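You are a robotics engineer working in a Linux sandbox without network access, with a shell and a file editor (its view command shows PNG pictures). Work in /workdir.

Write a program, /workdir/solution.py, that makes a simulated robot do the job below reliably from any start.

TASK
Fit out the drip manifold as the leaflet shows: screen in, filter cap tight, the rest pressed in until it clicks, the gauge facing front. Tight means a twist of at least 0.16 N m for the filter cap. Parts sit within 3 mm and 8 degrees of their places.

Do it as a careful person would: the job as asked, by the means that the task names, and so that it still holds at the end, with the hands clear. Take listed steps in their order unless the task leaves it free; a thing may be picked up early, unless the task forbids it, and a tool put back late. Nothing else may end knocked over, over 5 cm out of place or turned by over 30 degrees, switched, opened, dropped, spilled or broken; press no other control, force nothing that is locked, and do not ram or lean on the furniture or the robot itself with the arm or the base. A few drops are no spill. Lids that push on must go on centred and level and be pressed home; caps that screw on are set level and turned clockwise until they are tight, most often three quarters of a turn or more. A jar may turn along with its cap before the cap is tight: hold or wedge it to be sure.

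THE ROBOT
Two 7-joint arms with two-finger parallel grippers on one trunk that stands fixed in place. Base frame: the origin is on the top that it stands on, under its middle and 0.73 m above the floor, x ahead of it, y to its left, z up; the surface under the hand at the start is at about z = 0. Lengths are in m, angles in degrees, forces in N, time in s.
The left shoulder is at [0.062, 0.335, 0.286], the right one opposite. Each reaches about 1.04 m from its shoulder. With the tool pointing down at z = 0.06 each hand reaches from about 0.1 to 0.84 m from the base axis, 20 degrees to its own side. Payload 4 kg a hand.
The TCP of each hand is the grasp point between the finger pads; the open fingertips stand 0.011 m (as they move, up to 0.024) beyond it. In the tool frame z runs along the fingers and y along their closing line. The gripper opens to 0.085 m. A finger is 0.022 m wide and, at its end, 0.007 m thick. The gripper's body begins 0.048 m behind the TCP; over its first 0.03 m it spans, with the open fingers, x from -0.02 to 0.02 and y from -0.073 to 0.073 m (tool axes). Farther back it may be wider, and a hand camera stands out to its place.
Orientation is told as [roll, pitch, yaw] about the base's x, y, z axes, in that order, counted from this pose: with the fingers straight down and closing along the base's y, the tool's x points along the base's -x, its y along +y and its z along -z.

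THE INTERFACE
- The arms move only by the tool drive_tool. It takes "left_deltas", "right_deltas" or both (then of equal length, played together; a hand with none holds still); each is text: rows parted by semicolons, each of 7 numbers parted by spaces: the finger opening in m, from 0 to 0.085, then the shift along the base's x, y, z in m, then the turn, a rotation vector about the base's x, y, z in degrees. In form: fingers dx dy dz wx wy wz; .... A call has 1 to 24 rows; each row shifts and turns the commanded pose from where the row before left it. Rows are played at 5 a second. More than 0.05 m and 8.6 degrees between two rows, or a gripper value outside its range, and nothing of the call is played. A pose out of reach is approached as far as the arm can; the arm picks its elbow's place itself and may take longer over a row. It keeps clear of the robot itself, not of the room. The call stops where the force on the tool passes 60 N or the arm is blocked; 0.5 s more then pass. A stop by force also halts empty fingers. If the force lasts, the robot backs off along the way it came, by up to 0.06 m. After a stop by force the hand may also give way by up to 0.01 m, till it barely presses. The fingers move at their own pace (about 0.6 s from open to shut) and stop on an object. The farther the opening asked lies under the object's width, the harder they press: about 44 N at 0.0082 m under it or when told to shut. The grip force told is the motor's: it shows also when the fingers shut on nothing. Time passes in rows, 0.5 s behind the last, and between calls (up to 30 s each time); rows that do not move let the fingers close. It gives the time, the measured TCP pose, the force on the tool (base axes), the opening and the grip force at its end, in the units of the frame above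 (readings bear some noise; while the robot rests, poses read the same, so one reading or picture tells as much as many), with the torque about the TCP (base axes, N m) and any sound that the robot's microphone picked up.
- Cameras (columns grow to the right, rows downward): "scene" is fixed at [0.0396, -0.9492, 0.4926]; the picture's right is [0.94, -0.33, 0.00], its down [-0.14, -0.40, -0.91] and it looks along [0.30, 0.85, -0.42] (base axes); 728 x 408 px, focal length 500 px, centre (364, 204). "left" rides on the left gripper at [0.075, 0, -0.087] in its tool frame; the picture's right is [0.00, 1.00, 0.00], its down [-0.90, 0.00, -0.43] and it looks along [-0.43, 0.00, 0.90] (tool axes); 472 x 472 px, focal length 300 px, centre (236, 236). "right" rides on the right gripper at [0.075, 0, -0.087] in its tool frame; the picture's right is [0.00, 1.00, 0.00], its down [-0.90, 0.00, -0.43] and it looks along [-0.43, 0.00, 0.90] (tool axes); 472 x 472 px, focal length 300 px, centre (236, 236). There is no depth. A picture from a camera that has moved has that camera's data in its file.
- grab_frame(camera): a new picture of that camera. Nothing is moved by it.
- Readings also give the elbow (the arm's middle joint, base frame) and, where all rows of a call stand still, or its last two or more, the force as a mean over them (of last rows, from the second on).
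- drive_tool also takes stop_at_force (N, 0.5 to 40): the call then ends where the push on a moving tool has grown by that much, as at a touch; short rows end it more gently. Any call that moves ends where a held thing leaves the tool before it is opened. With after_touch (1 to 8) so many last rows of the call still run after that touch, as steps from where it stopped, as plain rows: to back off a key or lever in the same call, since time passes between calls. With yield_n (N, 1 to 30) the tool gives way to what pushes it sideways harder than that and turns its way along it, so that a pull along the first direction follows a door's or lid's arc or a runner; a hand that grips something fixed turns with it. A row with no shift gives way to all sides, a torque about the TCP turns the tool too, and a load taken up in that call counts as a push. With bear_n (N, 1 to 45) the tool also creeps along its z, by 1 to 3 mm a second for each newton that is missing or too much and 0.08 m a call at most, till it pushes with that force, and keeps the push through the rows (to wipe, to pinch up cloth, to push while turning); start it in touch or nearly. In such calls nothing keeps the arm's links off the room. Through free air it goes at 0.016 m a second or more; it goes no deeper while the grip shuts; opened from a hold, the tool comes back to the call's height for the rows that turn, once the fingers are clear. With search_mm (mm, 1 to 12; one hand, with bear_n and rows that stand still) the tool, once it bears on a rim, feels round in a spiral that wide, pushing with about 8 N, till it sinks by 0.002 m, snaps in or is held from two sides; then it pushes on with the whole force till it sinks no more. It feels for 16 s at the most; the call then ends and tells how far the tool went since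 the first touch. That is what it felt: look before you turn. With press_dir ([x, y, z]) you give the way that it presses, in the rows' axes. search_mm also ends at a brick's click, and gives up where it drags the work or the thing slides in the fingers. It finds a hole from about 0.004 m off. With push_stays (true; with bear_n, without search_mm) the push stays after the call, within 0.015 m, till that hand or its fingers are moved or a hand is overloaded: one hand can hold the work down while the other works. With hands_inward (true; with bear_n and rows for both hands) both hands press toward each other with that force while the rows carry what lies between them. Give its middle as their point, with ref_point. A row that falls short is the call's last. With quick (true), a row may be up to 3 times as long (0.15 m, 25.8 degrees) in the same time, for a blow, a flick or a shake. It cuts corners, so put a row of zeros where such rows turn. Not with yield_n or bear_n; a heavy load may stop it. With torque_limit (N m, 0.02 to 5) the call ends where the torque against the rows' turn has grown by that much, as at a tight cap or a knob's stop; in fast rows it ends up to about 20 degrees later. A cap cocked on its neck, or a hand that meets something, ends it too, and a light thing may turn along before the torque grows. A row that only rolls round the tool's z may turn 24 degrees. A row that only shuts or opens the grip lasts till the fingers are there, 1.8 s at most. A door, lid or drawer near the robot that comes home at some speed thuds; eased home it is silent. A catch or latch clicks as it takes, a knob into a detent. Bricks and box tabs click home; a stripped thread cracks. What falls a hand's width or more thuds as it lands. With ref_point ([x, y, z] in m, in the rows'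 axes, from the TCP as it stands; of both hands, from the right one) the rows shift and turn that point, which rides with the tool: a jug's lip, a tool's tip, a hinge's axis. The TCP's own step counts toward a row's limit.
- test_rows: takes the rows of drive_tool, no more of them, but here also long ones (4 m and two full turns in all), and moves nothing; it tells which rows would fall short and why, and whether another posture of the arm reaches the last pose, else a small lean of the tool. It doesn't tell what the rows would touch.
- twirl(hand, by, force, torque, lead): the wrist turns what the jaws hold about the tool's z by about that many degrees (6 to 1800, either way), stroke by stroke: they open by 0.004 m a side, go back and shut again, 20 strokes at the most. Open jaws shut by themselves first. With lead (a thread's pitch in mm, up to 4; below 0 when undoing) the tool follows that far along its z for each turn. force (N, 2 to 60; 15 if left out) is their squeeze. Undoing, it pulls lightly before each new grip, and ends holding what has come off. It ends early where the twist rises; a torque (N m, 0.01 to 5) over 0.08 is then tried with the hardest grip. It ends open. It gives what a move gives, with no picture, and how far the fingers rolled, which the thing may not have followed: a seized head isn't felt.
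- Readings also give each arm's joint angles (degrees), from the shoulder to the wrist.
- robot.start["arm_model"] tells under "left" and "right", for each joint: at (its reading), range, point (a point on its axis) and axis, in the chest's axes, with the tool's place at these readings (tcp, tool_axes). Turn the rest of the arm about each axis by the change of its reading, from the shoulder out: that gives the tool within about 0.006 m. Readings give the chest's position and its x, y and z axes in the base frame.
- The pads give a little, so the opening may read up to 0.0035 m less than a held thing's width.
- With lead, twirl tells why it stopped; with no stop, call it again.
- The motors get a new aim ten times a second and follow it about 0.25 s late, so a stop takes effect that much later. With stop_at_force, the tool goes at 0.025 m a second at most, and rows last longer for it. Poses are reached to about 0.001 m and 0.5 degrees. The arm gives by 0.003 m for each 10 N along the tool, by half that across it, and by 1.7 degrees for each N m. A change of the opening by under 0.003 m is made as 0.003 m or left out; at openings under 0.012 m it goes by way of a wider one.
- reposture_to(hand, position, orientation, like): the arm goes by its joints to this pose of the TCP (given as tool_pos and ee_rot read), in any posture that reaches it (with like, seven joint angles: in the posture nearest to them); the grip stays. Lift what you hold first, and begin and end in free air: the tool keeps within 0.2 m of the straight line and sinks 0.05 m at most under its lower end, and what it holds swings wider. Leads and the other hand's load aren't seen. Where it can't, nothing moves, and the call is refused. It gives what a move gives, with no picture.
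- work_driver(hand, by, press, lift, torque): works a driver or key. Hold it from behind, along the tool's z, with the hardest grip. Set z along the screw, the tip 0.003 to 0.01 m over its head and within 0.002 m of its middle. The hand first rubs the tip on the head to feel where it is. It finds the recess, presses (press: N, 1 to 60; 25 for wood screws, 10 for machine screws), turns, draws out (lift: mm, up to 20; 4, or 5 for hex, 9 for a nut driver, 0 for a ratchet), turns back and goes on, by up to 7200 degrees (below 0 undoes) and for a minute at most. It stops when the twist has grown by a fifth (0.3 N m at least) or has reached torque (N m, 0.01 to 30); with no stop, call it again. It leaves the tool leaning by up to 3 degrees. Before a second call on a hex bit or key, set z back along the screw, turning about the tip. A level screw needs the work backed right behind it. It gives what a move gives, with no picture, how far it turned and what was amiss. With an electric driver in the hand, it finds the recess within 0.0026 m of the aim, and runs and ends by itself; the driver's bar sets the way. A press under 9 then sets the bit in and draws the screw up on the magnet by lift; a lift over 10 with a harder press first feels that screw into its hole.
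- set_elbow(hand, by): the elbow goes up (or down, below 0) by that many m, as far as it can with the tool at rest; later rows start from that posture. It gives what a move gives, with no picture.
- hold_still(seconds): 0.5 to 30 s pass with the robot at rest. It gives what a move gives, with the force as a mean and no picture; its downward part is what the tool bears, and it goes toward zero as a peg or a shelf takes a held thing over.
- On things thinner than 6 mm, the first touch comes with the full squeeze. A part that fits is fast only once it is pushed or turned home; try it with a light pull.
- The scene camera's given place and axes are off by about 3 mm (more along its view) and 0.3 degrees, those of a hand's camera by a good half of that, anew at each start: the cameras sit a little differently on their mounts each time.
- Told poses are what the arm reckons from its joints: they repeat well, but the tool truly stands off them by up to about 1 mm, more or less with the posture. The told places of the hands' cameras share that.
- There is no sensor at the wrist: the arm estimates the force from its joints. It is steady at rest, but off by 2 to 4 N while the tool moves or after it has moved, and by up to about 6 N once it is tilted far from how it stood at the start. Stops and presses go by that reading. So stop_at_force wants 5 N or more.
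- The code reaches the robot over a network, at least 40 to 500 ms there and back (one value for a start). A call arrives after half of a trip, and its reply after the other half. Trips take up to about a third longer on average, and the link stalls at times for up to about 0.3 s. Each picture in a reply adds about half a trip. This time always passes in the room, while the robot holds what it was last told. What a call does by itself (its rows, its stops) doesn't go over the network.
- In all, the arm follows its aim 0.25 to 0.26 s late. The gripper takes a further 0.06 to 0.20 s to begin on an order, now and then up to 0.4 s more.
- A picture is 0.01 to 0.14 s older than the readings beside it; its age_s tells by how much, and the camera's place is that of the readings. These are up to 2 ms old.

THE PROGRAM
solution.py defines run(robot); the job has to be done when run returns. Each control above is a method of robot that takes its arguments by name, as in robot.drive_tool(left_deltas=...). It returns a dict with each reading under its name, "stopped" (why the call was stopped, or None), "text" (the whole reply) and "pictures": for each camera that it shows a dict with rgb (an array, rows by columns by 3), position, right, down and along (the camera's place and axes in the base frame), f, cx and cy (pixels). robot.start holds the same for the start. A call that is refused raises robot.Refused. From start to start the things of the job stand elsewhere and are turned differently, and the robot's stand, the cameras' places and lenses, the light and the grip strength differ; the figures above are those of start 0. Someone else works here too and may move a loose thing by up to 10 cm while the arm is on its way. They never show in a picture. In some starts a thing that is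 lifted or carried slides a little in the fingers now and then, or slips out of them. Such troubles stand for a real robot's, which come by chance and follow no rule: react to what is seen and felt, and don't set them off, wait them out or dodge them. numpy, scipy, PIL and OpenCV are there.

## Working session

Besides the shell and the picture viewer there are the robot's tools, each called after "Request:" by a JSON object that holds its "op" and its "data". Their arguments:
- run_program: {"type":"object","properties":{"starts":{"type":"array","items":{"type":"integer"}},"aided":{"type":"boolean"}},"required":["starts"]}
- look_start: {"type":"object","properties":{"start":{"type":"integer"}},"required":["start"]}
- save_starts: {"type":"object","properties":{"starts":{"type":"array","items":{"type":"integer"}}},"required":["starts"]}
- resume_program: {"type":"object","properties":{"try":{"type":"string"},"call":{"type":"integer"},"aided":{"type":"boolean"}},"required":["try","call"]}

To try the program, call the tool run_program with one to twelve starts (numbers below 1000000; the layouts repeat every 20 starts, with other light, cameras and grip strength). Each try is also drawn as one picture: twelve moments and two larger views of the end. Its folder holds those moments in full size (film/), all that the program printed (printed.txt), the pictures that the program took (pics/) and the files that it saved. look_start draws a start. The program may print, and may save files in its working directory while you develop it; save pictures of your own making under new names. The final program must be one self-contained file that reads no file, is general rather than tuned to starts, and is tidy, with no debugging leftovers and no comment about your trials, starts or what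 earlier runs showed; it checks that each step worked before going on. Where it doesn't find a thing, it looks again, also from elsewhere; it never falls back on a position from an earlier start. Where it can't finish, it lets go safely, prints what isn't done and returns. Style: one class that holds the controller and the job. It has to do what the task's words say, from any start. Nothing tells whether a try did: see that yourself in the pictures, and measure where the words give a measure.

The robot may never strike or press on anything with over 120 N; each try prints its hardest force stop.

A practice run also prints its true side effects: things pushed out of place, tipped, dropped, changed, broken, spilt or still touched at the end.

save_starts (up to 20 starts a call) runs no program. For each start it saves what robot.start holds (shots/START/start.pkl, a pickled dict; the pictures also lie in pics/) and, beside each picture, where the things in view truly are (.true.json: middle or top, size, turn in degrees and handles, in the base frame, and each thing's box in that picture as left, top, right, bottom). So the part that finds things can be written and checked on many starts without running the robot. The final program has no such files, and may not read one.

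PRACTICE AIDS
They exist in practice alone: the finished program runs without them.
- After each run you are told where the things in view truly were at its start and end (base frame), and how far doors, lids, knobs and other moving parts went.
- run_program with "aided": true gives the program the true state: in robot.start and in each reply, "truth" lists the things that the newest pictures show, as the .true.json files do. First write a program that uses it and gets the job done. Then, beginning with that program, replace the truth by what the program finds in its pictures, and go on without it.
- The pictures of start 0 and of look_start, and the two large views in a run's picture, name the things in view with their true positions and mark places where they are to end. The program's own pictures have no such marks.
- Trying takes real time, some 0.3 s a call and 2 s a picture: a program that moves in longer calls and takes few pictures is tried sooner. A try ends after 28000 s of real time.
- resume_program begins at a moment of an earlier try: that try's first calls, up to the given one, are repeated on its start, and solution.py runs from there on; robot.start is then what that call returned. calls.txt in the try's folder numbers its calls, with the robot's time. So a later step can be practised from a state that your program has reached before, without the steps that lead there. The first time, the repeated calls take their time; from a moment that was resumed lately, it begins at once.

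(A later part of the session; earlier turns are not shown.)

```bash
cd /workdir; sed -n 1,270p dev/src/f_job.py
```

```text
# ---------------------------------------------------------------- the controller and the job

class ManifoldFitter:
    """A step that goes wrong raises RuntimeError; the hand then puts down what it holds and the step is tried anew."""

    def __init__(self, robot):
        self.robot, self.state = robot, dict(robot.start)
        self.opening = {hand: min(self.width(hand), OPEN) for hand in SIDE}
        self.gains, self.lens = {}, {hand: np.zeros(6) for hand in SIDE}
        self.board = self.manifold = self.hand = self.held = None
        self.loose, self.fitted, self.failed = [], [], []

    # ---- readings and plain moves

    def call(self, control, **arguments):
        reply = getattr(self.robot, control)(**arguments)
        self.state.update(reply)
        return reply

    def tool(self, hand=None):
        hand = hand or self.hand
        rotation = Rotation.from_euler('xyz', self.state[hand + '_ee_rot'], degrees=True).as_matrix() @ DOWN
        return frame(rotation, np.multiply(self.state[hand + '_tool_pos'], 1000))

    def width(self, hand=None):
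        return self.state[(hand or self.hand) + '_width'] * 1000

    def posture(self, pose=None):
        """The joint angles at a pose near the present one, with the wrist bent as it is now."""
        both = postures(self.hand, self.tool() if pose is None else pose)
        wrist = np.multiply(self.state[self.hand + '_joint angles'][4:], (SIDE[self.hand], 1, SIDE[self.hand]))
        both[:, 3:] = wrist + (both[:, 3:] - wrist + 180) % 360 - 180
        return both[np.argmin(abs(both[:, 3:] - wrist) @ (1, 3, 1))]

    def play(self, rows, **options):
        """Plays rows of shifts and turns. Gives the text of the replies and whether the hand was stopped."""
        text = ''
        for first in range(0, len(rows), 24):
            deltas = '; '.join(' '.join(f'{x:.5f}' for x in (self.opening[self.hand] / 1000, *row)) for row in rows[first:first + 24])
            reply = self.call('drive_tool', **{self.hand + '_deltas': deltas}, **options)
            text += reply['text']
            if reply['stopped']:
                break
        if self.held and self.state[self.hand + '_grip_force'] < 4:
            name, self.held = self.held.name, None
            raise RuntimeError(f'the {name} slipped out of the fingers')
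        return Bag(stopped=reply['stopped'], clicked=any(sound in text for sound in ('heard: snap', 'heard: click')))

    def move(self, target, step=30, **options):
        return self.play(rows_along(line(self.tool(), target), step), **options)

    def lift(self, height, step=30):
        self.move(shifted(self.tool(), height * UP), step)

    def lower(self, target, force=7):
        """Moves gently to a pose, or as far as a touch."""
        return self.move(target, 2.5, stop_at_force=force)

    def fingers(self, opening):
        self.opening[self.hand] = float(np.clip(opening, 0, OPEN))
        self.play(np.zeros((1, 6)))

    # ---- the room, and ways through it

    def fixtures(self):
        return placed(MANIFOLD + [s for name, place in self.fitted for s in placed(KINDS[name].solids, seat_pose(name, place))], self.manifold)

    def supports(self):
        return placed(BOARD[:4], self.board) + placed(MANIFOLD[:1], self.manifold)

    def obstacles(self, without=None):
        if self.manifold is None:
            return TRUNK + UNEXPLORED
        things = [s for thing in self.loose if thing is not without for s in placed(KINDS[thing.name].solids, thing.pose)]
        return TRUNK + placed(BOARD + BENCH, self.board) + self.fixtures() + things

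    def parking(self, hand):
        """Where a hand waits while the other works."""
        if hand == 'right':
            return frame(about(UP, -80) @ DOWN, (140, -720, 220))
        return frame(DOWN, (420, 370 if self.board is None else self.board[1, 3] + 440, 250))

    def effort(self, hand, poses):
        """How hard it is for a hand to reach some tool poses and keep off the other arm."""
        other = next(name for name in SIDE if name != hand)
        parked = self.parking(other)
        elbow, wrist = arm_at(other, postures(other, parked)[0])[0], parked[:3, 3] - HAND * parked[:3, 2]
        theirs = np.vstack([np.linspace(a, b, 4) for a, b in ((elbow, SHOULDER[other]), (elbow, wrist), (wrist, parked[:3, 3]))])
        mine = carry(poses, np.outer((-100, -200, -HAND), UP))
        near = np.linalg.norm(mine[:, :, None] - theirs, axis=-1).min((1, 2)) < 200
        return np.where(near, np.inf, strain(postures(hand, poses)).min(0))

    def route(self, knots, target, heights):
        """A path through some postures to a pose, raised clear of everything, or None."""
        joints = np.vstack([np.linspace(a, b, int(abs(b - a).max()) + 2) for a, b in zip(knots, knots[1:])])
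        path = arm_at(self.hand, joints)[1]
        points = np.vstack([cloud[::4] for cloud in gripper_skin(5 * round(self.width() / 5))])
        if self.held:
            points = np.vstack([points, carry(np.linalg.inv(self.held.grasp), KINDS[self.held.name].points)])
        rise = with_ends(path[:, 2, 3] + np.maximum(15 - headroom(heights, points, path), 0)) - path[:, 2, 3]
        path = shifted(path, np.outer(rise, UP))
        arm = postures(self.hand, path)[0]
        if rise.max() < 300 and arm[:, 1].min() > min(4, knots[0][1] - 1) and arm[:, 2].min() > 15:
            return np.vstack([line(self.tool(), path[0]), path, line(path[-1], target)])

    def travel(self, target):
        """Goes to a pose over whatever is in the way, and comes straight down to it."""
        heights, here = relief(self.obstacles())[-1][1], self.posture()
        both = postures(self.hand, target)
        there = both[np.argmin(np.minimum(strain(both), 9) + abs(both - here).max(1) / 300)]
        between = np.r_[(here[0] + there[0]) / 2, 25, 115, 0, 40, (here[5] + there[5]) / 2]
        for knots in ([here, there], [here, between, there]):
            path = self.route(knots, target, heights)
            if path is not None:
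                break
        else:
            raise RuntimeError('there is no clear way')
        stopped = self.play(rows_along(path, 45)).stopped
        if not stopped and np.greater(gap(self.tool(), target), (1.5, 1)).any() and np.less(gap(self.tool(), target), (25, 15)).all():
            stopped = self.move(target).stopped
        if stopped or np.greater(gap(self.tool(), target), (3, 2)).any():
            raise RuntimeError(f'the {self.hand} arm fell short: {stopped}')

    def straighten(self):
        """Brings the elbow back over the arm, where the planning expects it."""
        hand, joints = self.hand, self.posture()
        if self.state[hand + '_joint angles'][1] < 0:
            place = SHOULDER[hand] * (0, 1, 0) + (450, 0, 300)
            azimuth, shoulder, elbow, roll, bend, spin = postures(hand, frame(DOWN, place))[0].clip(-140, 140)
            try:
                self.call('reposture_to', hand=hand, position=list(place / 1000), orientation=[0, 0, 0],
                          like=[-azimuth, shoulder, 0, elbow, SIDE[hand] * roll, bend, SIDE[hand] * spin])
            except self.robot.Refused:
                self.call('set_elbow', hand=hand, by=.3)
        elif np.linalg.norm(arm_at(hand, joints)[0] - np.multiply(self.state[hand + '_elbow'], 1000)) > 60:
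            self.call('set_elbow', hand=hand, by=.3)

    def use(self, hand):
        """Makes a hand the working one, with the other out of its way."""
        if hand != self.hand:
            self.hand = next(name for name in SIDE if name != hand)
            self.straighten()
            parked = self.parking(self.hand)
            self.travel(self.easiest(frame(about(UP, np.arange(0, 360, 30.)) @ DOWN, parked[:3, 3])))
            self.hand = hand
        self.straighten()

    def easiest(self, poses, costs=0):
        """Of some tool poses, the one that is easy on the arm and quickly reached."""
        joints = postures(self.hand, poses)
        costs = costs + (strain(joints) + abs(joints - self.posture()).max(-1) / 120).min(0)
        if costs.min() == np.inf:
            raise RuntimeError('a place is out of reach')
        return poses[costs.argmin()]

    # ---- looking

    def picture(self):
        hand = self.hand
        shot = self.call('grab_frame', camera=hand)['pictures'][hand]
        if self.gains.get(hand) is None:
            self.gains[hand] = white_balance(shot['rgb'])
        image = shot['rgb'].astype('f4') * (1 if self.gains[hand] is None else self.gains[hand])
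        view = adjusted(Bag(hand=hand, image=image, tones=tone_maps(image), eye=np.multiply(shot['position'], 1000),
                            axes=Rotation.from_matrix([shot['right'], shot['down'], shot['along']]).as_matrix(),
                            focal=shot['f'], centre=np.array([shot['cx'], shot['cy']]) - .5), self.lens[hand])
        fingers, links, body = gripper(min(self.width(), OPEN))
        own = grown(paint(fingers + links + body[:1], self.tool(), view), 4 if self.held else 6)
        view.free = np.pad(~own[4:-4, 4:-4], 4).astype('f4')
        return view

    def look(self, point, distance, offsets=(0,), yaws=range(0, 360, 15)):
        """Pictures of a point from about a distance, with the camera shifted sideways by each offset."""
        yaw, lean, extra = np.array(list(product(yaws, (-30, -15, 0, 12, 25, 40), (0, 40, 90))), float).T
        rotations = about(UP, yaw) @ about(Y, lean) @ DOWN
        poses = frame(rotations, point - np.einsum('nij,nj->ni', rotations, LENS + np.outer(distance + extra, GAZE)))
        maps, costs = relief(self.obstacles()), abs(lean - 12) / 30 + extra / 50
        for offset in offsets:
            aside = poses @ frame(position=offset * Y)
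            costs += self.effort(self.hand, aside) + 4 * crowding(maps, gripper_skin(OPEN), shifted(aside, -10 * UP))
        pose, views = self.easiest(poses, costs), []
        self.opening[self.hand] = OPEN
        for spot in sorted((pose @ frame(position=offset * Y) for offset in offsets), key=lambda spot: gap(spot, self.tool())[0]):
            self.travel(spot)
            views.append(self.picture())
        return views

    def find_manifold(self, views):
        _, guess = find_plate(views, 'metal', (200, 65), 15, np.arange(-90, 90, 4.), self.board[0, 3] + 175)
        tries = [fit(MANIFOLD, guess @ frame(about(UP, yaw)), views, (10, 10, 1, .5, 1, 4), (10, 7, 5, 3), lens_spread=1, step=4)
                 for yaw in (0, 180)]
        pose, support, _ = max(tries, key=lambda one: np.nansum(one[1]))
        if not (support > .55).any():
            raise RuntimeError('the manifold is not seen')
        self.manifold = pose

    def calibrate(self, views):
        """Finds how the working hand's camera sits on its mount, from views of the manifold."""
        along = self.manifold[:3, 0]
        yaw = np.degrees(np.arctan2(along[1], along[0]))
        for x, yaws in ((100, (yaw + 90, yaw - 90)), (-70, (yaw, yaw + 180))):
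            views = views + self.look(self.manifold[:3, 3] + x * along + 50 * UP, 240, yaws=np.add.outer(yaws, (-30, 0, 30)).ravel())
        self.manifold, _, lens = fit(MANIFOLD, self.manifold, views, (5, 5, 1, .3, 1, 2), (7, 5, 3, 2, 2),
                                     self.manifold[:3, :3], lens_spread=1, step=3)
        self.lens[self.hand] += lens[self.hand]
        return [adjusted(view, lens[self.hand]) for view in views]

    def explore(self):
        """Finds the board and the manifold, and the parts round them."""
        self.use('right')
        views = []
        for x, y in ((350, -400), (350, -170), (350, 50), (280, -280), (420, -60)):
            views += self.look(np.array([x, y, MAT_TOP]), 365, yaws=(90, -90))
            if len(views) < 3:
                continue
            _, guess = find_plate(views, 'mat', (170, 430), MAT_TOP, [0.])
            self.board, support, _ = fit(BOARD, guess, views, (8, 8, .1, .02, .02, 1), (8, 5, 3, 2), lens_spread=1, step=4)
            if np.nanmean(support) > .4:
                break
        else:
            raise RuntimeError('the board is not seen')
        self.find_manifold(views)
        self.note(self.calibrate(views)[:-2])
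        self.use('left')
        views = [self.look(self.board[:3, 3] + (-30, y, MAT_TOP), 340, yaws=(90, -90))[0] for y in (350, 180)]
        self.note(self.calibrate(views)[:-2])

    def note(self, views, middle=None):
        """Brings the list of loose parts up to date from some views: all over the table, or round a point."""
        def within(point):
            x, y = point[:2] - self.board[:2, 3]
            on_table = TABLE[0][0] < x < TABLE[0][1] and TABLE[1][0] < y < TABLE[1][1]
            return on_table and (middle is None or np.linalg.norm(point[:2] - middle[:2]) < 170)

        def gone(thing):
            kind = KINDS[thing.name]
            replaced = any(np.linalg.norm(thing.pose[:3, 3] - new.pose[:3, 3]) < 15 for new in found)
            tones = [likeness([kind.key], thing.pose, view)[0] for view in views]
            return replaced or np.isfinite(tones).any() and np.nanmax(tones) < 0

        wanted = [name for name in KINDS if [step[0] for step in STEPS].count(name) > [step[0] for step in self.fitted].count(name)]
        found = find_parts(views, wanted, self.fixtures()[1:], self.supports(), within)
        self.loose = [thing for thing in self.loose if not gone(thing)] + found
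        return found

    def locate(self, name, place):
        """A loose part of a kind, just seen from close by, and the views of it."""
        side = 1 if name in ('screen', 'cap', 'handle', 'gauge') else -1
        spots = [(-30, 330 * side), (-30, 130 * side), (-30, 0), (-150, 220 * side), (70, 420 * side), (-150, 450 * side),
                 (70, 200 * side), (-150, 0), (-30, -200 * side), (-30, -400 * side)]
        for _ in range(len(spots) + 4):
            things = [thing for thing in self.loose if thing.name == name]
            if things:
                thing, plan = min(((thing, self.plan(thing, place, quick=True)) for thing in things), key=lambda pair: pair[1].cost)
                self.use(plan.hand)
                views = self.look(thing.pose[:3, 3], 215, (-55, 55))
                self.loose = [other for other in self.loose if other is not thing]
                found = [new for new in self.note(views, thing.pose[:3, 3]) if new.name == name and gap(new.pose, thing.pose)[0] < 120]
                if found:
                    return min(found, key=lambda new: gap(new.pose, thing.pose)[0]), views
            elif spots:
                point = self.board[:3, 3] + (*spots.pop(0), MAT_TOP)
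                self.use('left' if point[1] > self.board[1, 3] + 50 else 'right')
                self.note(self.look(point, 290))
        raise RuntimeError(f'no loose {name} is seen')

    def sight_manifold(self, view):
        """The manifold's pose as it appears from where the hand is now."""
```

```bash
cd /workdir; sed -n 270,530p dev/src/f_job.py
```

```text
        """The manifold's pose as it appears from where the hand is now."""
        model = placed(self.fixtures(), np.linalg.inv(self.manifold))
        pose, support, _ = fit(model, self.manifold, [view], (3, 3, .4, .1, .1, .6), (9, 6, 3, 2, 2), wobble=0, step=3)
        if not support[0] > .5:
            raise RuntimeError('the manifold is not where it was')
        return pose

    # ---- choosing grasps

    def grasp_costs(self, name, placements, chosen, maps):
        """For each hand, placement and grasp: the cost of the best tool pose, and that pose."""
        kind, all_grasps = KINDS[name], grasps(name)
        variants = [alike(kind, placement) for placement in placements]
        owner = np.repeat(np.arange(len(placements)), [len(some) for some in variants])
        poses = np.vstack(variants)[:, None] @ all_grasps.poses
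        variant, grasp = np.nonzero(chosen & (poses[..., 2, 2] < -.56) & (abs(poses[..., 2, 1]) < .38))
        poses = poses[variant, grasp]
        costs, best = np.full((2, len(placements), len(chosen)), np.inf), np.zeros((2, len(placements), len(chosen), 4, 4))
        if len(poses):
            efforts = np.array([self.effort(hand, poses) + self.effort(hand, shifted(poses, 60 * UP)) for hand in SIDE]) / 2
            efforts += 1.5 * (1 + poses[:, 2, 2]) + 6 * abs(poses[:, 2, 1])
            for width in np.unique(all_grasps.widths[grasp]):
                some = (all_grasps.widths[grasp] == width) & (efforts.min(0) < np.inf)
                efforts[:, some] += crowding(maps, gripper_skin(width, PLAY), poses[some])
            for failed in self.failed:
                efforts += 3 * (np.linalg.norm((poses - failed)[:, :3] * (30, 30, 30, 1), axis=(1, 2)) < 12)
            for h, effort in enumerate(efforts):
                order = np.argsort(-effort)
                costs[h, owner[variant[order]], grasp[order]] = effort[order]
                best[h, owner[variant[order]], grasp[order]] = poses[order]
        return costs, best

    def free_placements(self, thing, maps):
        """Ways to put a part down on clear patches of the mat near it."""
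        kind = KINDS[thing.name]
        taken = cv2.distanceTransform((abs(maps[0][0] - MAT_TOP - GAPS[0][2]) < .5).astype('u1'), cv2.DIST_L2, 5)
        spots = self.board[:2, 3] + list(product(range(-140, 141, 20), range(-400, 401, 20)))
        room = taken[tuple((spots - MAP_CORNER).astype(int).T)] - np.linalg.norm(kind.points, axis=1).max()
        from_shoulder = np.min([np.linalg.norm(spots - at[:2], axis=1) for at in SHOULDER.values()], axis=0)
        merit = np.minimum(room, 55) + np.minimum(from_shoulder, 330) / 5 - np.linalg.norm(spots - thing.pose[:2, 3], axis=1) / 10
        chosen = []
        for i in np.argsort(-merit):
            if room[i] > 15 and len(chosen) < 4 and all(np.linalg.norm(spots[i] - spots[j]) > 70 for j in chosen):
                chosen.append(i)
        ways = [(merit[chosen[0]] - merit[i], frame(about(UP, yaw) @ rest, (*spots[i], MAT_TOP + height)))
                for i in chosen for rest, height in kind.rests if rest[2, 2] > -.9
                for yaw in ([0.] if kind.round and rest[2, 2] > .9 else np.arange(0, 360, 30.))]
        return np.array([cost for cost, _ in ways]) / 40, [levelled(kind, pose) for _, pose in ways]

    def round_seat(self, place, without=None):
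        """The obstacles round a place on the manifold, without what the part is to be fitted to."""
        spot = carry(self.manifold, np.array([(*place, PORT_TOP)]))[0]
        return [s for s in self.obstacles(without) if np.linalg.norm((s.points.mean(0) - spot)[:2]) > 3]

    def plan(self, thing, place, quick=False):
        """The hand and grasp to take a part with, and the tool's pose at its seat or at a spot for a new grasp."""
        name, options = thing.name, grasps(thing.name)
        maps, seat = relief(self.obstacles(thing)), self.manifold @ seat_pose(name, place)
        pick, pick_poses = self.grasp_costs(name, [thing.pose], options.costs < np.inf, maps)
        pick = pick + options.costs + [[[.7 * (hand != self.hand)]] for hand in SIDE]
        final, final_poses = self.grasp_costs(name, [seat], options.fits, relief(self.round_seat(place, thing)))
        total, targets, seats = pick + final, final_poses, True
        if quick and total.min() > 4:
            total = pick + 4
        elif total.min() > 4 and pick.min() < np.inf:
            drawback, placements = self.free_placements(thing, maps)
            there, there_poses = self.grasp_costs(name, placements, (pick < pick.min() + 3).any((0, 1)) | ~options.skew, maps)
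            take = there + options.costs + [[[.5 * (hand != pick.min((1, 2)).argmin())]] for hand in (0, 1)]
            onward = drawback + 1 + (take + final).min((0, 2))
            onward = np.minimum(onward, drawback + 1 + (take + (there + onward[:, None]).min(1, keepdims=True)).min((0, 2)))
            tipped = np.array([abs(placement[2, :3] @ thing.pose[2, :3]) < .7 for placement in placements])
            detour = pick + there + onward[:, None] + np.where(tipped[:, None] & options.skew, np.inf, 0)
            if detour.min() < total.min():
                total, targets, seats = detour, there_poses, False
        h, p, g = np.unravel_index(total.argmin(), total.shape)
        return Bag(hand=list(SIDE)[h], cost=total[h, p, g], pick=pick_poses[h, 0, g], target=targets[h, p, g], seats=seats,
                   grasp=options.poses[g], width=options.widths[g], skew=options.skew[g])

    # ---- handling

    def ample_opening(self, width, pose, solids):
        """The widest opening, a little over a part's width, that there is room for."""
        maps = relief(solids)
        plays = [play for play in (13, 10, 7) if crowding(maps, gripper_skin(width, play + 2), pose[None])[0] < np.inf]
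        return min(width + max(plays, default=PLAY), OPEN)

    def pick(self, thing, views, plan):
        """Takes a part, after a last look from just above it."""
        kind = KINDS[thing.name]
        self.use(plan.hand)
        self.opening[self.hand] = self.ample_opening(plan.width, plan.pick, self.obstacles(thing))
        self.travel(shifted(plan.pick, 42 * UP))
        pose, support = settle(kind, thing.pose, views + [self.picture()], self.supports())
        swing = turn(np.degrees(np.cross(thing.pose[:3, 2], pose[:3, 2]))) if kind.round else pose[:3, :3] @ thing.pose[:3, :3].T
        if support[-1] < .4 or gap(pose, thing.pose)[0] > 4:
            raise RuntimeError(f'the {thing.name} is no longer where it was')
        target = frame(swing, pose[:3, 3]) @ shifted(plan.pick, -thing.pose[:3, 3])
        target[2, 3] = plan.pick[2, 3]
        self.failed.append(plan.pick)
        self.move(shifted(target, 28 * UP))
        if self.lower(target, 9).stopped and gap(self.tool(), target)[0] > 2:
            raise RuntimeError(f'the fingers met something beside the {thing.name}')
        self.fingers(4 if plan.skew else plan.width - (12 if plan.seats and thing.name not in ('screen', 'cap') else 5))
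        width = self.width()
        if self.state[self.hand + '_grip_force'] < 4 or not (11 if plan.skew else plan.width - 5) < width < plan.width + 2.5:
            self.fingers(max(width, plan.width) + PLAY)
            raise RuntimeError(f'the {thing.name} was not gripped as planned')
        self.failed.pop()
        self.loose = [other for other in self.loose if other is not thing]
        self.held = Bag(name=thing.name, width=width, grasp=plan.grasp, origin=self.tool())
        self.lift(30, 12)

    def release(self, solids):
        width, self.held = round(self.width()) + 1, None
        self.fingers(self.ample_opening(width, self.tool(), solids))

    def put_down(self, target):
        """Sets the held part down loose and lifts the hand off it."""
        name, grasp = self.held.name, self.held.grasp
        self.travel(shifted(target, 15 * UP))
        self.lower(target)
        self.release(self.obstacles())
        self.loose.append(Bag(name=name, pose=levelled(KINDS[name], self.tool() @ np.linalg.inv(grasp))))
        self.lift(45, 15)

    def line_up(self, name, target):
        """Holds the part over its seat and sees how both lie. Gives the tool's pose for the seated part."""
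        kind = KINDS[name]
        self.travel(shifted(target, (kind.entry - kind.seat + 10) * UP))
        view, tool, planned = self.picture(), self.tool(), self.held.grasp
        tries = [fit(kind.solids, tool @ np.linalg.inv(planned), [view], (spread, .3, spread, .7, 2.5 * spread, .7), reaches,
                     tool[:3, :3], wobble=0, step=1.5) for spread, reaches in ((1.2, (5, 3, 2, 2)), (4, (14, 9, 6, 3, 2)))]
        pose, support, _ = tries[int(tries[1][1][0] > tries[0][1][0] + .1)]
        if support[0] < .4:
            raise RuntimeError(f'the {name} sits askew in the fingers')
        self.held.grasp = np.linalg.inv(pose) @ tool
        view.free *= ~grown(paint(kind.solids, pose, view), 3)
        return self.sight_manifold(view) @ np.linalg.inv(self.manifold) @ target @ np.linalg.inv(planned) @ self.held.grasp

    def push(self, force, rows=6, **options):
        return self.play(np.zeros((rows, 6)), bear_n=force, press_dir=[0, 0, -1], **options)

    def insert(self, name, target):
        """Feeds the held part into its seat. Tells whether it clicked."""
        kind = KINDS[name]
        depth = kind.entry - kind.seat
        self.move(shifted(target, (depth + 2.5) * UP))
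        felt = self.move(shifted(target, (depth - 5) * UP), .8, stop_at_force=6)
        if felt.stopped and self.tool()[2, 3] - target[2, 3] > depth - 3:
            felt = self.push(10, 2, search_mm=4)
            target = frame(self.tool()[:3, :3], (*self.tool()[:2, 3], target[2, 3]))
        if not felt.clicked and self.tool()[2, 3] > target[2, 3]:
            felt = self.lower(frame(self.tool()[:3, :3], (*self.tool()[:2, 3], target[2, 3] - 1)))
        if abs(self.tool()[2, 3] - target[2, 3]) > min(depth - 3, 6):
            raise RuntimeError(f'the {name} did not go in')
        if name != 'screen' and not felt.clicked:
            felt = self.push(.7 * self.state[self.hand + '_grip_force'])
        return felt.clicked

    def screw_on(self, target):
        """Sets the held cap on its neck and turns it till it is tight."""
        kind = KINDS['cap']
        self.move(shifted(target, (kind.entry - kind.seat + 6) * UP))
        self.move(target, 1, stop_at_force=6)
        if self.tool()[2, 3] - target[2, 3] > kind.entry - kind.seat + 3:
            raise RuntimeError('the cap did not settle on its neck')
        self.held = None
        for _ in range(4):
            text = self.call('twirl', hand=self.hand, by=1200, force=20, torque=.27, lead=3)['text']
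            self.opening[self.hand] = min(self.width(), OPEN)
            if 'rose to the torque' in text:
                break
        if 'rose to the torque' not in text or abs(self.tool()[2, 3] - target[2, 3]) > 4:
            raise RuntimeError('the cap did not come tight at its seat')

    def stands_on_seat(self, name, place, view):
        """Whether a view shows the part upright at its place. Also gives the manifold's pose in that view."""
        kind, manifold = KINDS[name], self.sight_manifold(view)
        seat = manifold @ seat_pose(name, place)
        pose, support, _ = fit(kind.solids, seat, [view], (.5, .5, 3, 2, 2, 3), (6, 4, 2), wobble=0, step=1.5,
                               hidden_by=placed(MANIFOLD, manifold))
        return support[0] > .45 and likeness([kind.key], pose, view)[0] > 0, manifold

    def press_home(self, name, place):
        """Presses a part that stands in its seat down with the fingertips. Tells whether it clicked."""
        kind, opening = KINDS[name], 7
        top = seat_pose(name, place)[:3, 3] + (kind.key.points[:, 2].max() + 6 * (name == 'handle')) * UP
        rotations = about(UP, np.arange(0, 360, 15.)) @ DOWN
        poses = self.manifold @ frame(rotations, top + fingertip(opening) * UP)
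        self.use(min(SIDE, key=lambda hand: self.effort(hand, poses).min() + (hand != self.hand)))
        target = self.easiest(poses, self.effort(self.hand, poses))
        self.opening[self.hand] = opening
        self.travel(shifted(target, 35 * UP))
        there, manifold = self.stands_on_seat(name, place, self.picture())
        if not there:
            raise RuntimeError(f'the {name} does not stand in its seat')
        target = manifold @ np.linalg.inv(self.manifold) @ target
        self.move(shifted(target, 14 * UP))
        felt = self.move(shifted(target, -3 * UP), 1.5, stop_at_force=7)
        for force in (30, 45):
            felt = felt if felt.clicked else self.push(force)
        felt = felt if felt.clicked else self.move(shifted(self.tool(), -2.5 * UP), .5)
        self.lift(40)
        return felt.clicked

    def fit_part(self, name, place):
        """One attempt at a step. Tells whether the part is fitted; else it has been laid out for a better grasp."""
        thing, views = self.locate(name, place)
        plan = self.plan(thing, place)
        if plan.cost == np.inf:
            raise RuntimeError(f'the {name} cannot be grasped where it is')
        self.pick(thing, views, plan)
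        if not plan.seats:
            self.put_down(plan.target)
            return False
        target = self.line_up(name, plan.target)
        if name == 'cap':
            self.screw_on(target)
            home = True
        else:
            home = self.insert(name, target) or name == 'screen'
            self.release(self.round_seat(place))
        self.lift(45, 15)
        if not self.stands_on_seat(name, place, self.picture())[0] and name == 'screen':
            raise RuntimeError(f'the {name} is not in its seat')
        if not home and not self.press_home(name, place):
            print(f'The {name} at {place} was pressed in but did not click.')
        return True

    def recover(self):
        """Gets the hand clear after a setback, and puts back what it holds."""
        try:
            self.lift(max(0, min(60, 190 - self.tool()[2, 3])), 15)
            if self.held:
                self.put_down(self.held.origin)
        except (RuntimeError, self.robot.Refused) as trouble:
            print(f'While recovering: {trouble}.')

    def do_step(self, name, place):
        for _ in range(10):
            try:
                if self.fit_part(name, place):
                    self.fitted.append((name, place))
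                    return
            except (RuntimeError, self.robot.Refused) as trouble:
                print(f'Setback: {trouble}.')
                self.recover()

    def run(self):
        self.explore()
        for name, place in STEPS:
            self.do_step(name, place)
        self.lift(60)
        undone = [f'{name} at {place}' for name, place in STEPS if (name, place) not in self.fitted]
        print('Not done: ' + ', '.join(undone) if undone else 'The manifold is fitted out.')


def run(robot):
    ManifoldFitter(robot).run()
```

```bash
cd /workdir; cat dev/lg.sh; ls runs/014_start8 | head -30; ls runs/014_start8 | wc -l; grep -v '^ *[0-9]* *[0-9]* *\(drive\|set_e\)' runs/014_start8/log.txt | cut -c1-230 | head -150
```

```text
#!/bin/bash
# lg.sh RUN FROMCALL TOCALL [extra grep -v]
awk -v a=${2:-0} -v b=${3:-99999} '$1>=a && $1<=b' /workdir/runs/$1/log.txt | grep -v "note\|set_e\|stop_at_force': 9.*\[\]$\|stop_at_force': 7.* g \(19\|20\) \[\]$" | grep -v "${4:-ZZZ}" | sed -E "s/\"?'?stopped in row ([0-9]+) \([a-z]* hand\): the force on the tool changed by as much as was asked[^]]*/TOUCH/; s/; the commanded pose[^]]*//; s/stop_at_force/saf/; s/ +/ /g; s/\[ /[/g; s/ q \[.*//; s/'//g; s/drive //" | cut -c1-200
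calls.txt
film
film.png
log.txt
pics
printed.txt
solution.py
v001.pkl
v001.png
v002.pkl
v002.png
v003.pkl
v003.png
v004.pkl
v004.png
v005.pkl
v005.png
v006.pkl
v006.png
v007.pkl
v007.png
v008.pkl
v008.png
v009.pkl
v009.png
v010.pkl
v010.png
v011.pkl
v011.png
v012.pkl
355
  14    22   v5 note gau[395 240  45] gre[ 178 -167   10] sto[ 231 -118   17] han[214 289  17] yel[ 420 -230   19] yel[ 275 -370   30] sto[ 458 -242   17] gre[ 414 -362   19] blu[ 275 -417   30] blu[ 320 -382   19]
  24    42   v9 note scr[395 331  40] cap[297 331  33] gau[395 240  42] han[213 288  16]
  24    42 board [374.2 -19.8] man [324.2 -20.3   0.3] [ -0.2   0.  -90.1] {'left': array([-0.9, -0.1,  1.1,  0. , -0. , -0.1]), 'right': array([ 1. ,  0.4,  2.2, -0.1,  0.1,  0. ])}
  24    42 STEP screen (-78, 0)
  29    50   v11 note cap[297 340  25] gau[394 239  45] scr[395 330  40]
  29    50   plan screen [394.9 329.5  40.1] axis [ 0.  0. 10.] t0.95 e0.85 TRUE-est [ 0.1  0.5 -0.1] tilt 0 | left cost 0.0 w 30  lean 0 0 seats 0.4s
  36    64   v12 picked w 30.3 g 24 moved [-0.7 -0.9  0.3] q [ 14.  21.  18. 124. -12.  36. 134.]
  38    68   v13 line inhand [-1.4  0.2 -0.9] [-0.  -0.5 -0.1] TRUE-est [-0.7  0.5 -1.3] tilt 1 target [326.4  57.4 101.8] corr [ 1.7 -0.3 -1. ] q [ 75.  23.  39. 113. -19.  51. -11.]
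  44    79   v14 stands True TRUE-est [ 0.5  0.3 -0.3] tilt 0
  44    79 STEP cap (-78, 0)
  49    85   v16 note cap[298 340  25] gau[395 239  45] han[213 287  17]
  49    85   plan cap [298.3 340.2  24.9] axis [ 0. -0. 10.] t0.81 e0.91 TRUE-est [-1.3  0.8  0.1] tilt 0 | left cost 1.2 w 52  lean 15 15 [394.6 338.9  42.6] 1.1s
  52    92   SETBACK RuntimeError: the cap is no longer where it was
  59   100   v19 note cap[287 283  25] gau[395 238  46] han[213 287  17]
  59   100   plan cap [287.5 282.6  24.9] axis [ 0.  0. 10.] t0.86 e0.69 TRUE-est [-0.5  0.4  0.1] tilt 0 | left cost 1.3 w 52  lean 15 15 [394.6 338.9  42.6] 1.1s
  65   112   v20 picked w 50.7 g 19 moved [ 0.7 -0.4  0.4] q [ 26.  27.  19. 130. -12.  39.  16.]
  73   122   v22 note cap[394 340  25] gau[394 239  45]
  73   122   plan cap [394.3 340.4  24.8] axis [-0. -0. 10.] t0.88 e0.93 TRUE-est [-0.3  0.6  0.2] tilt 0 | left cost 0.0 w 52  lean 0 0 seats 0.3s
  79   133   v23 picked w 50.7 g 20 moved [-1.  -0.1 -0.8] q [ -5.  27.  -4. 126.   4.  27. 101.]
  81   137   v24 line inhand [-0.8  0.   0.2] [ 0.1 -0.4 -0.2] TRUE-est [-0.4 -0.2  1.4] tilt 0 target [326.   57.2  99.2] corr [ 1.3 -0.4  0.4] q [ 56.  25.  14. 115.  -9.  40. -21.]
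  84   205       twirl l {'by': 1200, 'force': 20, 'torque': 0.27, 'lead': 3} p [324.7  58.6  99.6] F [0.1, -1.4, 0.3] w 74.4 g 0 ['fingers rolled: 970.0', 'strokes: 6']
  85   231       twirl l {'by': 1200, 'force': 20, 'torque': 0.27, 'lead': 3} p [324.9  58.1  98.9] F [-0.1, -0.4, 0.2] w 74.4 g 0 ['fingers rolled: 95.0', 'strokes: 3', 'stopped: the twist at the wrist rose to the torque asked fo
  87   232   v25 stands True TRUE-est [ 0.4  0.3 -0.3] tilt 0
  87   232 STEP handle (-140, 0)
  92   240   v27 note han[214 288  17]
  92   240   plan handle [213.8 287.9  16.6] axis [-8. -6.  0.] t0.94 e0.75 TRUE-est [ 0.2 -0.9  0.4] tilt 90 | left cost 5.9 w 52  lean 38 38 [474.2 160.7  33.5] 1.2s
  98   252   v28 picked w 51.9 g 24 moved [-0.2 -1.3  0.6] q [ 12.  42.  36. 133. -37.  59.  20.]
 107   267   v30 note han[474 162  17] gau[393 240  45]
 107   267   plan handle [474.1 161.9  16.5] axis [ -0. -10.   0.] t0.96 e0.84 TRUE-est [-0.1  0.1  0.5] tilt 90 | right cost 3.2 w 52  lean 45 45 [482.4 146.   33.6] 1.5s
 116   291   v31 picked w 51.9 g 23 moved [-0.   0.9  0.4] q [  6.  61. -43.  98. -24.   9. -91.]
 126   310   v33 note gau[394 240  45] han[475 159  19]
 126   310   plan handle [475.1 159.   19. ] axis [ 1. -1. 10.] t0.94 e0.84 TRUE-est [-0.1  1.  -0. ] tilt 0 | right cost 0.8 w 14  lean 7 0 seats 0.2s
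 132   324   v34 picked w 15.3 g 41 moved [ 1.2  0.1 -0.7] q [ 56.  60.  28.  57. -34.  71.   0.]
 134   327   v35 line inhand [-2.3 -0.8 -1. ] [-0.7  3.2  0.1] TRUE-est [1.1 1.  0. ] tilt 3 target [326.5 122.8  90.7] corr [ 1.8  3.1 -0.9] q [ 71.  41.  20.  87. -16.  55.  44.]
 137   332   SETBACK RuntimeError: the handle did not go in
 147   346   v37 note gau[393 241  45] han[473 158  20]
 147   346   plan handle [472.5 158.3  20.4] axis [ 1. -1. 10.] t0.87 e0.74 TRUE-est [ 0.5 -0.3 -1.4] tilt 0 | right cost 0.8 w 14  lean 7 0 seats 0.2s
 150   352   SETBACK RuntimeError: the handle is no longer where it was
 155   358   v40 note gau[393 242  45] han[472 158  20]
 155   358   plan handle [472.3 158.4  20. ] axis [ 1. -1. 10.] t0.89 e0.71 TRUE-est [ 0.7 -0.4 -1. ] tilt 0 | right cost 0.8 w 14  lean 7 0 seats 0.2s
 157   362   SETBACK RuntimeError: the handle is no longer where it was
 162   368   v43 note gau[394 241  45] han[473 158  21]
 162   368   plan handle [472.9 158.5  20.9] axis [ 0. -1. 10.] t0.85 e0.70 TRUE-est [ 0.1 -0.5 -1.9] tilt 0 | right cost 0.8 w 14  lean 7 0 seats 0.2s
 164   372   SETBACK RuntimeError: the handle is no longer where it was
 170   377   v46 note gau[393 241  45] han[473 158  20]
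 170   377   plan handle [472.6 158.   20. ] axis [ 1. -1. 10.] t0.88 e0.71 TRUE-est [ 0.4  0.  -1. ] tilt 0 | right cost 0.8 w 14  lean 8 0 seats 0.2s
 172   382   SETBACK RuntimeError: the handle is no longer where it was
 177   387   v49 note gau[393 240  45] han[473 159  20]
 177   387   plan handle [472.6 158.7  19.9] axis [ 1. -1. 10.] t0.88 e0.69 TRUE-est [ 0.4 -0.7 -0.9] tilt 0 | right cost 0.8 w 14  lean 8 0 seats 0.2s
 180   392   SETBACK RuntimeError: the handle is no longer where it was
 185   398   v52 note gau[393 241  45] han[472 158  20]
 185   398   plan handle [472.5 158.4  20.5] axis [ 1. -1. 10.] t0.87 e0.69 TRUE-est [ 0.5 -0.4 -1.5] tilt 0 | right cost 0.8 w 14  lean 8 0 seats 0.2s
 188   403   SETBACK RuntimeError: the handle is no longer where it was
 193   409   v55 note gau[393 240  45] han[473 159  21]
 193   409   plan handle [472.5 158.5  20.5] axis [ 1. -1. 10.] t0.87 e0.73 TRUE-est [ 0.5 -0.5 -1.5] tilt 0 | right cost 0.8 w 14  lean 7 0 seats 0.2s
 195   413   SETBACK RuntimeError: the handle is no longer where it was
 196   415 STEP gauge (-12, 0)
 200   419   v58 note gau[395 239  45] han[474 157  19]
 200   419   plan gauge [394.5 239.1  45. ] axis [ 0.  0. 10.] t0.90 e0.85 TRUE-est [ 0.5  0.9 -0. ] tilt 0 | right cost 0.3 w 18  lean 15 15 seats 0.2s
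 206   430   v59 picked w 18.0 g 41 moved [ 0.3 -0.5  0. ] q [53. 50. -4. 70. -7. 48. 38.]
 208   432   v60 line inhand [ 0.7 -0.  -0.9] [ 0.  0. -0.] TRUE-est [-0.3  1.1 -1.6] tilt 1 target [325.7 -11.1 117.2] corr [ 1.1 -1.3 -1.3] q [ 33.  22. -11. 118. -14.  32.  59.]
 215   443   v61 stands True TRUE-est [ 0.5  0.3 -0.3] tilt 0
 215   443 STEP yellow (62, 35)
 219   450   v63 note yel[ 275 -370   30] blu[ 329 -374   19] blu[ 275 -417   30] gre[ 382 -408   19]
 219   450   plan yellow [ 275.2 -369.6   30.1] axis [ 0. -0. 10.] t0.86 e0.93 TRUE-est [-0.2  0.6 -0.1] tilt 0 | right cost 0.4 w 19  lean 15 15 seats 0.3s
 225   461   v64 picked w 18.9 g 40 moved [0.9 0.3 0.2] q [  8.  26.  26. 132. -16.  40.  17.]
 227   466   v65 line inhand [-1.9 -0.5 -0.2] [-0.1 -0.5  0. ] TRUE-est [ 0.2  0.3 -1.4] tilt 0 target [357.  -80.7  95.4] corr [-0.3  1.1 -0.4] q [ 42.  24. -12. 121.  34.  34.  85.]
 234   477   v66 stands True TRUE-est [ 0.6  0.4 -0.1] tilt 0
 234   477 STEP blue (100, 35)
 238   484   v68 note gre[ 382 -407   19] blu[ 330 -373   19] blu[ 276 -417   30]
 238   484   plan blue [ 275.5 -416.6   30.1] axis [-0.  0. 10.] t0.83 e0.97 TRUE-est [-0.5  0.6 -0.1] tilt 0 | right cost 0.3 w 19  lean 15 15 seats 0.3s
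 244   493   v69 picked w 19.2 g 40 moved [-0.2  0.  -0.9] q [ -1.  27.  30. 131. -20.  42.  18.]
 246   499   v70 line inhand [-2.2 -0.5 -1.1] [ 0.1 -0.3 -0. ] TRUE-est [-0.7  0.5 -0.5] tilt 0 target [ 357.6 -118.3   94.6] corr [ 0.1  1.  -1.2] q [ 40.  23. -10. 123.  32.  36.  74.]
 253   509   v71 stands True TRUE-est [ 0.7  0.4 -0.1] tilt 0
 253   509 STEP green (138, 35)
 257   516   v73 note gre[ 178 -168   10] sto[ 233 -120   17]
 257   516   plan green [ 177.8 -168.     9.6] axis [-7. -7. -0.] t0.79 e0.97 TRUE-est [0.2 1.  0.4] tilt 90 | right cost 3.4 w 19  lean 15 15 [474.6  -0.6  37.2] 0.8s
 263   525   v74 picked w 19.2 g 23 moved [0.2 0.5 0.7] q [ 51.  27.   2. 138.  -6.  30.  -3.]
 272   540   v76 note gre[467  -4  19] sto[339 -30  27]
 272   540   plan green [467.3  -3.7  18.5] axis [ 5. -9. -0.] t0.85 e0.94 TRUE-est [-0.3  0.7 -0.5] tilt 90 | right cost 1.5 w 19  lean 38 52 seats 0.3s
 278   550   v77 picked w 18.9 g 41 moved [ 0.7 -0.7 -0. ] q [ -5.  59. -40.  88.  -5.  48. 103.]
 280   555   v78 line inhand [0.9 0.3 0.9] [-0.1 -0.6  0.1] TRUE-est [-0.3 -0.1 -0.6] tilt 0 target [ 377.6 -168.    86.5] corr [ 2.4 -0.5  2. ] q [  6.  52.   4.  90. -28.  86. -18.]
 288   582   v79 stands True TRUE-est [ 0.7  0.4 -0.1] tilt 0
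 288   582 STEP stopper (176, 35)
 292   589   v81 note yel[ 406 -203   19] sto[ 458 -239   17] sto[379 -84  27] sto[ 371 -114   27]
 292   589   plan stopper [ 457.6 -239.4   17. ] axis [-10.   1.   0.] t0.94 e0.95 TRUE-est [-0.6  0.4 -0. ] tilt 90 | right cost 3.0 w 16  lean 0 0 [ 474.2 -267.3   34.9] 1.3s
 298   599   v82 picked w 15.3 g 22 moved [ 0.2  0.1 -0.1] q [ 15.  33.   3. 114.  -3.  33. -15.]
 309   615   v84 note yel[ 406 -204   19] sto[ 474 -261   17]
 309   615   plan stopper [ 473.6 -260.5   17. ] axis [  0. -10.   0.] t0.90 e0.93 TRUE-est [-0.6  0.5 -0. ] tilt 90 | right cost 2.0 w 16  lean 38 52 seats 0.3s
 315   624   v85 picked w 15.6 g 41 moved [-0.7  0.   0.2] q [-46.  53. -43. 108.  -6.  38. 110.]
 317   629   v86 line inhand [ 0.9  0.2 -0.2] [ 0.1  0.4 -0.1] TRUE-est [-1.1  1.2 -0.4] tilt 0 target [ 378.1 -206.9   86.4] corr [ 1.9 -0.7  0.9] q [ -0.  52.  -1.  89. -23.  86. -19.]
 324   640   v87 stands True TRUE-est [0.8 0.3 0.4] tilt 0
 324   640 STEP blue (62, -35)
 328   644   v89 note gre[ 382 -407   19] blu[ 329 -373   19]
 328   644   plan blue [ 328.9 -373.3   18.5] axis [-6.  8.  0.] t0.72 e0.84 TRUE-est [ 0.1  0.3 -0.5] tilt 90 | right cost 6.8 w 31 skew lean 15 15 [ 452.8 -339.    37.5] 0.6s
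 334   654   v90 picked w 25.5 g 41 moved [-1.7  0.5  0.1] q [ -3.  30.   3. 124.   4.  40.  11.]
 345   674   v92 note gre[ 381 -407   19] blu[ 454 -342   19]
 345   674   plan blue [ 454.  -342.1   18.5] axis [-1. 10.  0.] t0.81 e0.85 TRUE-est [ 0.   1.1 -0.5] tilt 90 | left cost 1.6 w 19  lean 45 45 seats 0.3s
 352   683   v93 picked w 18.9 g 40 moved [-0.7  0.2 -1.4] q [ 36.  62. -28.  78. -25.   7.  64.]
 354   688   v94 line inhand [-0.5  0.2 -0.3] [-0.7  0.6  0.7] TRUE-est [ 1.7 -0.1 -0.3] tilt 1 target [308.1 -87.3  86.8] corr [ 1.9 -0.5 -0.1] q [ 45.  65.  -1.  52. -21. 103. -28.]
 360   698   v95 stands True TRUE-est [ 0.6  0.3 -0.3] tilt 0
 360   698 STEP green (100, -35)
 366   708   v97 note gre[ 382 -407   19]
 366   708   plan green [ 382.4 -406.6   18.5] axis [-7. -7.  0.] t0.89 e0.79 TRUE-est [-0.4 -0.4 -0.5] tilt 90 | right cost 6.3 w 27 skew lean 0 0 [ 449.9 -384.    35.8] 0.7s
 372   720   v98 picked w 22.8 g 41 moved [-0.4 -0.8  0.1] q [-25.  29. -16. 125.  17.  28.  -1.]
 382   741   v100 note gre[ 450 -384   18]
 382   741   plan green [ 450.2 -384.4   18.5] axis [3. 9. 0.] t0.78 e0.92 TRUE-est [ 0.8  0.4 -0.5] tilt 90 | left cost 1.5 w 19  lean 52 38 seats 0.3s
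 389   752   v101 picked w 18.9 g 40 moved [-0.2 -0.2 -0.3] q [ 30.  80. -48.  48.  -4.  41.  79.]
 391   756   v102 line inhand [-2.1  0.3 -0.2] [ 0.1  0.3 -0.1] TRUE-est [ 2.1 -0.5 -0.6] tilt 1 target [ 307.4 -124.8   87.7] corr [ 2.5 -0.3 -1.4] q [ 45.  64. -13.  50. -12.  98. -37.]
 399   770   v103 stands True TRUE-est [ 0.7  0.3 -0.3] tilt 0
 399   770 STEP stopper (138, -35)
 404   776   v105 note sto[ 233 -119   17]
 404   776   plan stopper [ 232.9 -119.4   17. ] axis [7. 7. 0.] t0.86 e0.96 TRUE-est [ 0.1  0.4 -0. ] tilt 90 | left cost 5.2 w 25  lean 15 15 [ 452.  -278.6   37.1] 1.2s
 404   776   travel failed there is no clear way to [ 231.  -117.7   79.1] gap [72.2 26.9] q [ 77.  36.  -3.  92.  17.  47. -76.] want [[-74.0, 33.0, 112.0, 21.0, 23.0, -51.0], [-74.0, 33.0, 112.0, -159.0, -23.0, 129.0]]
 404   776   SETBACK RuntimeError: there is no clear way
 409   786   v107 note sto[ 233 -120   17]
 409   786   plan stopper [ 233.  -119.6   17. ] axis [7. 7. 0.] t0.85 e0.95 TRUE-est [-0.   0.6 -0. ] tilt 90 | left cost 5.2 w 25  lean 15 15 [ 452.  -278.6   37.1] 1.1s
 415   797   v108 picked w 24.9 g 24 moved [0.8 0.9 0.8] q [ 72.  35.  -4. 112.  28.  22. -58.]
 424   810   v110 note sto[ 454 -281   17] yel[ 406 -203   19]
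 424   810   plan stopper [ 453.9 -280.7   17. ] axis [5. 9. 0.] t0.84 e1.00 TRUE-est [ 0.1  0.7 -0. ] tilt 90 | left cost 2.0 w 16  lean 45 45 seats 0.3s
 430   822   v111 picked w 15.6 g 36 moved [-0.5  0.  -0.3] q [ 19.  80. -62.  54.  20.  53.  75.]
 433   827   v112 line inhand [-4.6  0.2  5.2] [ 0.1  4.9 -0.1] TRUE-est [6.9 2.2 1.2] tilt 1 target [ 316.7 -151.3   86.8] corr [ 9.4  2.2 -1.3] q [ 31.  64. -29.  62. -14.  80. -59.]
 440   843   v113 stands False TRUE-est [ 36.7  51.3 -43.8] tilt 90
 443   848   v114 stands False TRUE-est [ 36.7  51.3 -43.8] tilt 90
 443   848   SETBACK RuntimeError: the stopper does not stand in its seat
 448   854   v116 note
 452   860   v118 note yel[ 406 -204   19] sto[ 326 -108   27]
 452   860   plan stopper [ 325.8 -107.9   27. ] axis [7. 7. 0.] t0.44 e0.77 TRUE-est [ 0.2  0.9 -1. ] tilt 90 | left cost inf w 16  lean 0 90 seats 0.3s
 452   860   SETBACK RuntimeError: the stopper cannot be grasped where it is
 457   867   v120 note yel[ 406 -204   19] sto[ 326 -108   27]
 457   867   plan stopper [ 326. -108.   27.] axis [ 7.  7. -0.] t1.00 e0.97 TRUE-est [-0.  1. -1.] tilt 90 | left cost inf w 16  lean 0 90 seats 0.3s
 457   867   SETBACK RuntimeError: the stopper cannot be grasped where it is
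 462   874   v122 note yel[ 406 -204   19] sto[ 326 -108   27]
 462   874   plan stopper [ 325.9 -107.8   27. ] axis [ 7.  7. -0.] t1.00 e0.98 TRUE-est [ 0.1  0.8 -1. ] tilt 90 | left cost inf w 16  lean 0 90 seats 0.3s
 462   874   SETBACK RuntimeError: the stopper cannot be grasped where it is
 467   881   v124 note yel[ 406 -204   19] sto[ 326 -108   27]
 467   881   plan stopper [ 325.8 -107.9   27. ] axis [ 7.  7. -0.] t1.00 e0.96 TRUE-est [ 0.2  0.9 -1. ] tilt 90 | left cost inf w 16  lean 0 90 seats 0.3s
 467   881   SETBACK RuntimeError: the stopper cannot be grasped where it is
 472   889   v126 note yel[ 406 -204   19] sto[ 326 -108   27]
 472   889   plan stopper [ 325.8 -107.8   26.9] axis [ 7.  7. -0.] t1.00 e0.98 TRUE-est [ 0.2  0.8 -0.9] tilt 90 | left cost inf w 16  lean 0 90 seats 0.3s
 472   889   SETBACK RuntimeError: the stopper cannot be grasped where it is
 477   895   v128 note yel[ 406 -204   19] sto[ 326 -108   27]
 477   895   plan stopper [ 326.  -107.8   27. ] axis [ 7.  7. -0.] t1.00 e0.97 TRUE-est [-0.   0.8 -1. ] tilt 90 | left cost inf w 16  lean 0 90 seats 0.3s
 477   895   SETBACK RuntimeError: the stopper cannot be grasped where it is
 482   903   v130 note yel[ 406 -204   19] sto[ 326 -108   27]
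 482   903   plan stopper [ 325.8 -107.8   27. ] axis [ 7.  7. -0.] t1.00 e0.97 TRUE-est [ 0.2  0.8 -1. ] tilt 90 | left cost inf w 16  lean 0 90 seats 0.3s
 482   903   SETBACK RuntimeError: the stopper cannot be grasped where it is
 483   906 STEP yellow (176, -35)
 487   910   v132 note yel[ 406 -204   19] sto[ 326 -107   27] sto[ 298 -101   32]
 487   910   plan yellow [ 406.2 -203.6   18.6] axis [-9.  4.  0.] t0.77 e0.93 TRUE-est [-0.2  0.6 -0.6] tilt 90 | left cost 4.2 w 19  lean 0 0 [ 472.7 -122.4   35.2] 0.7s
```

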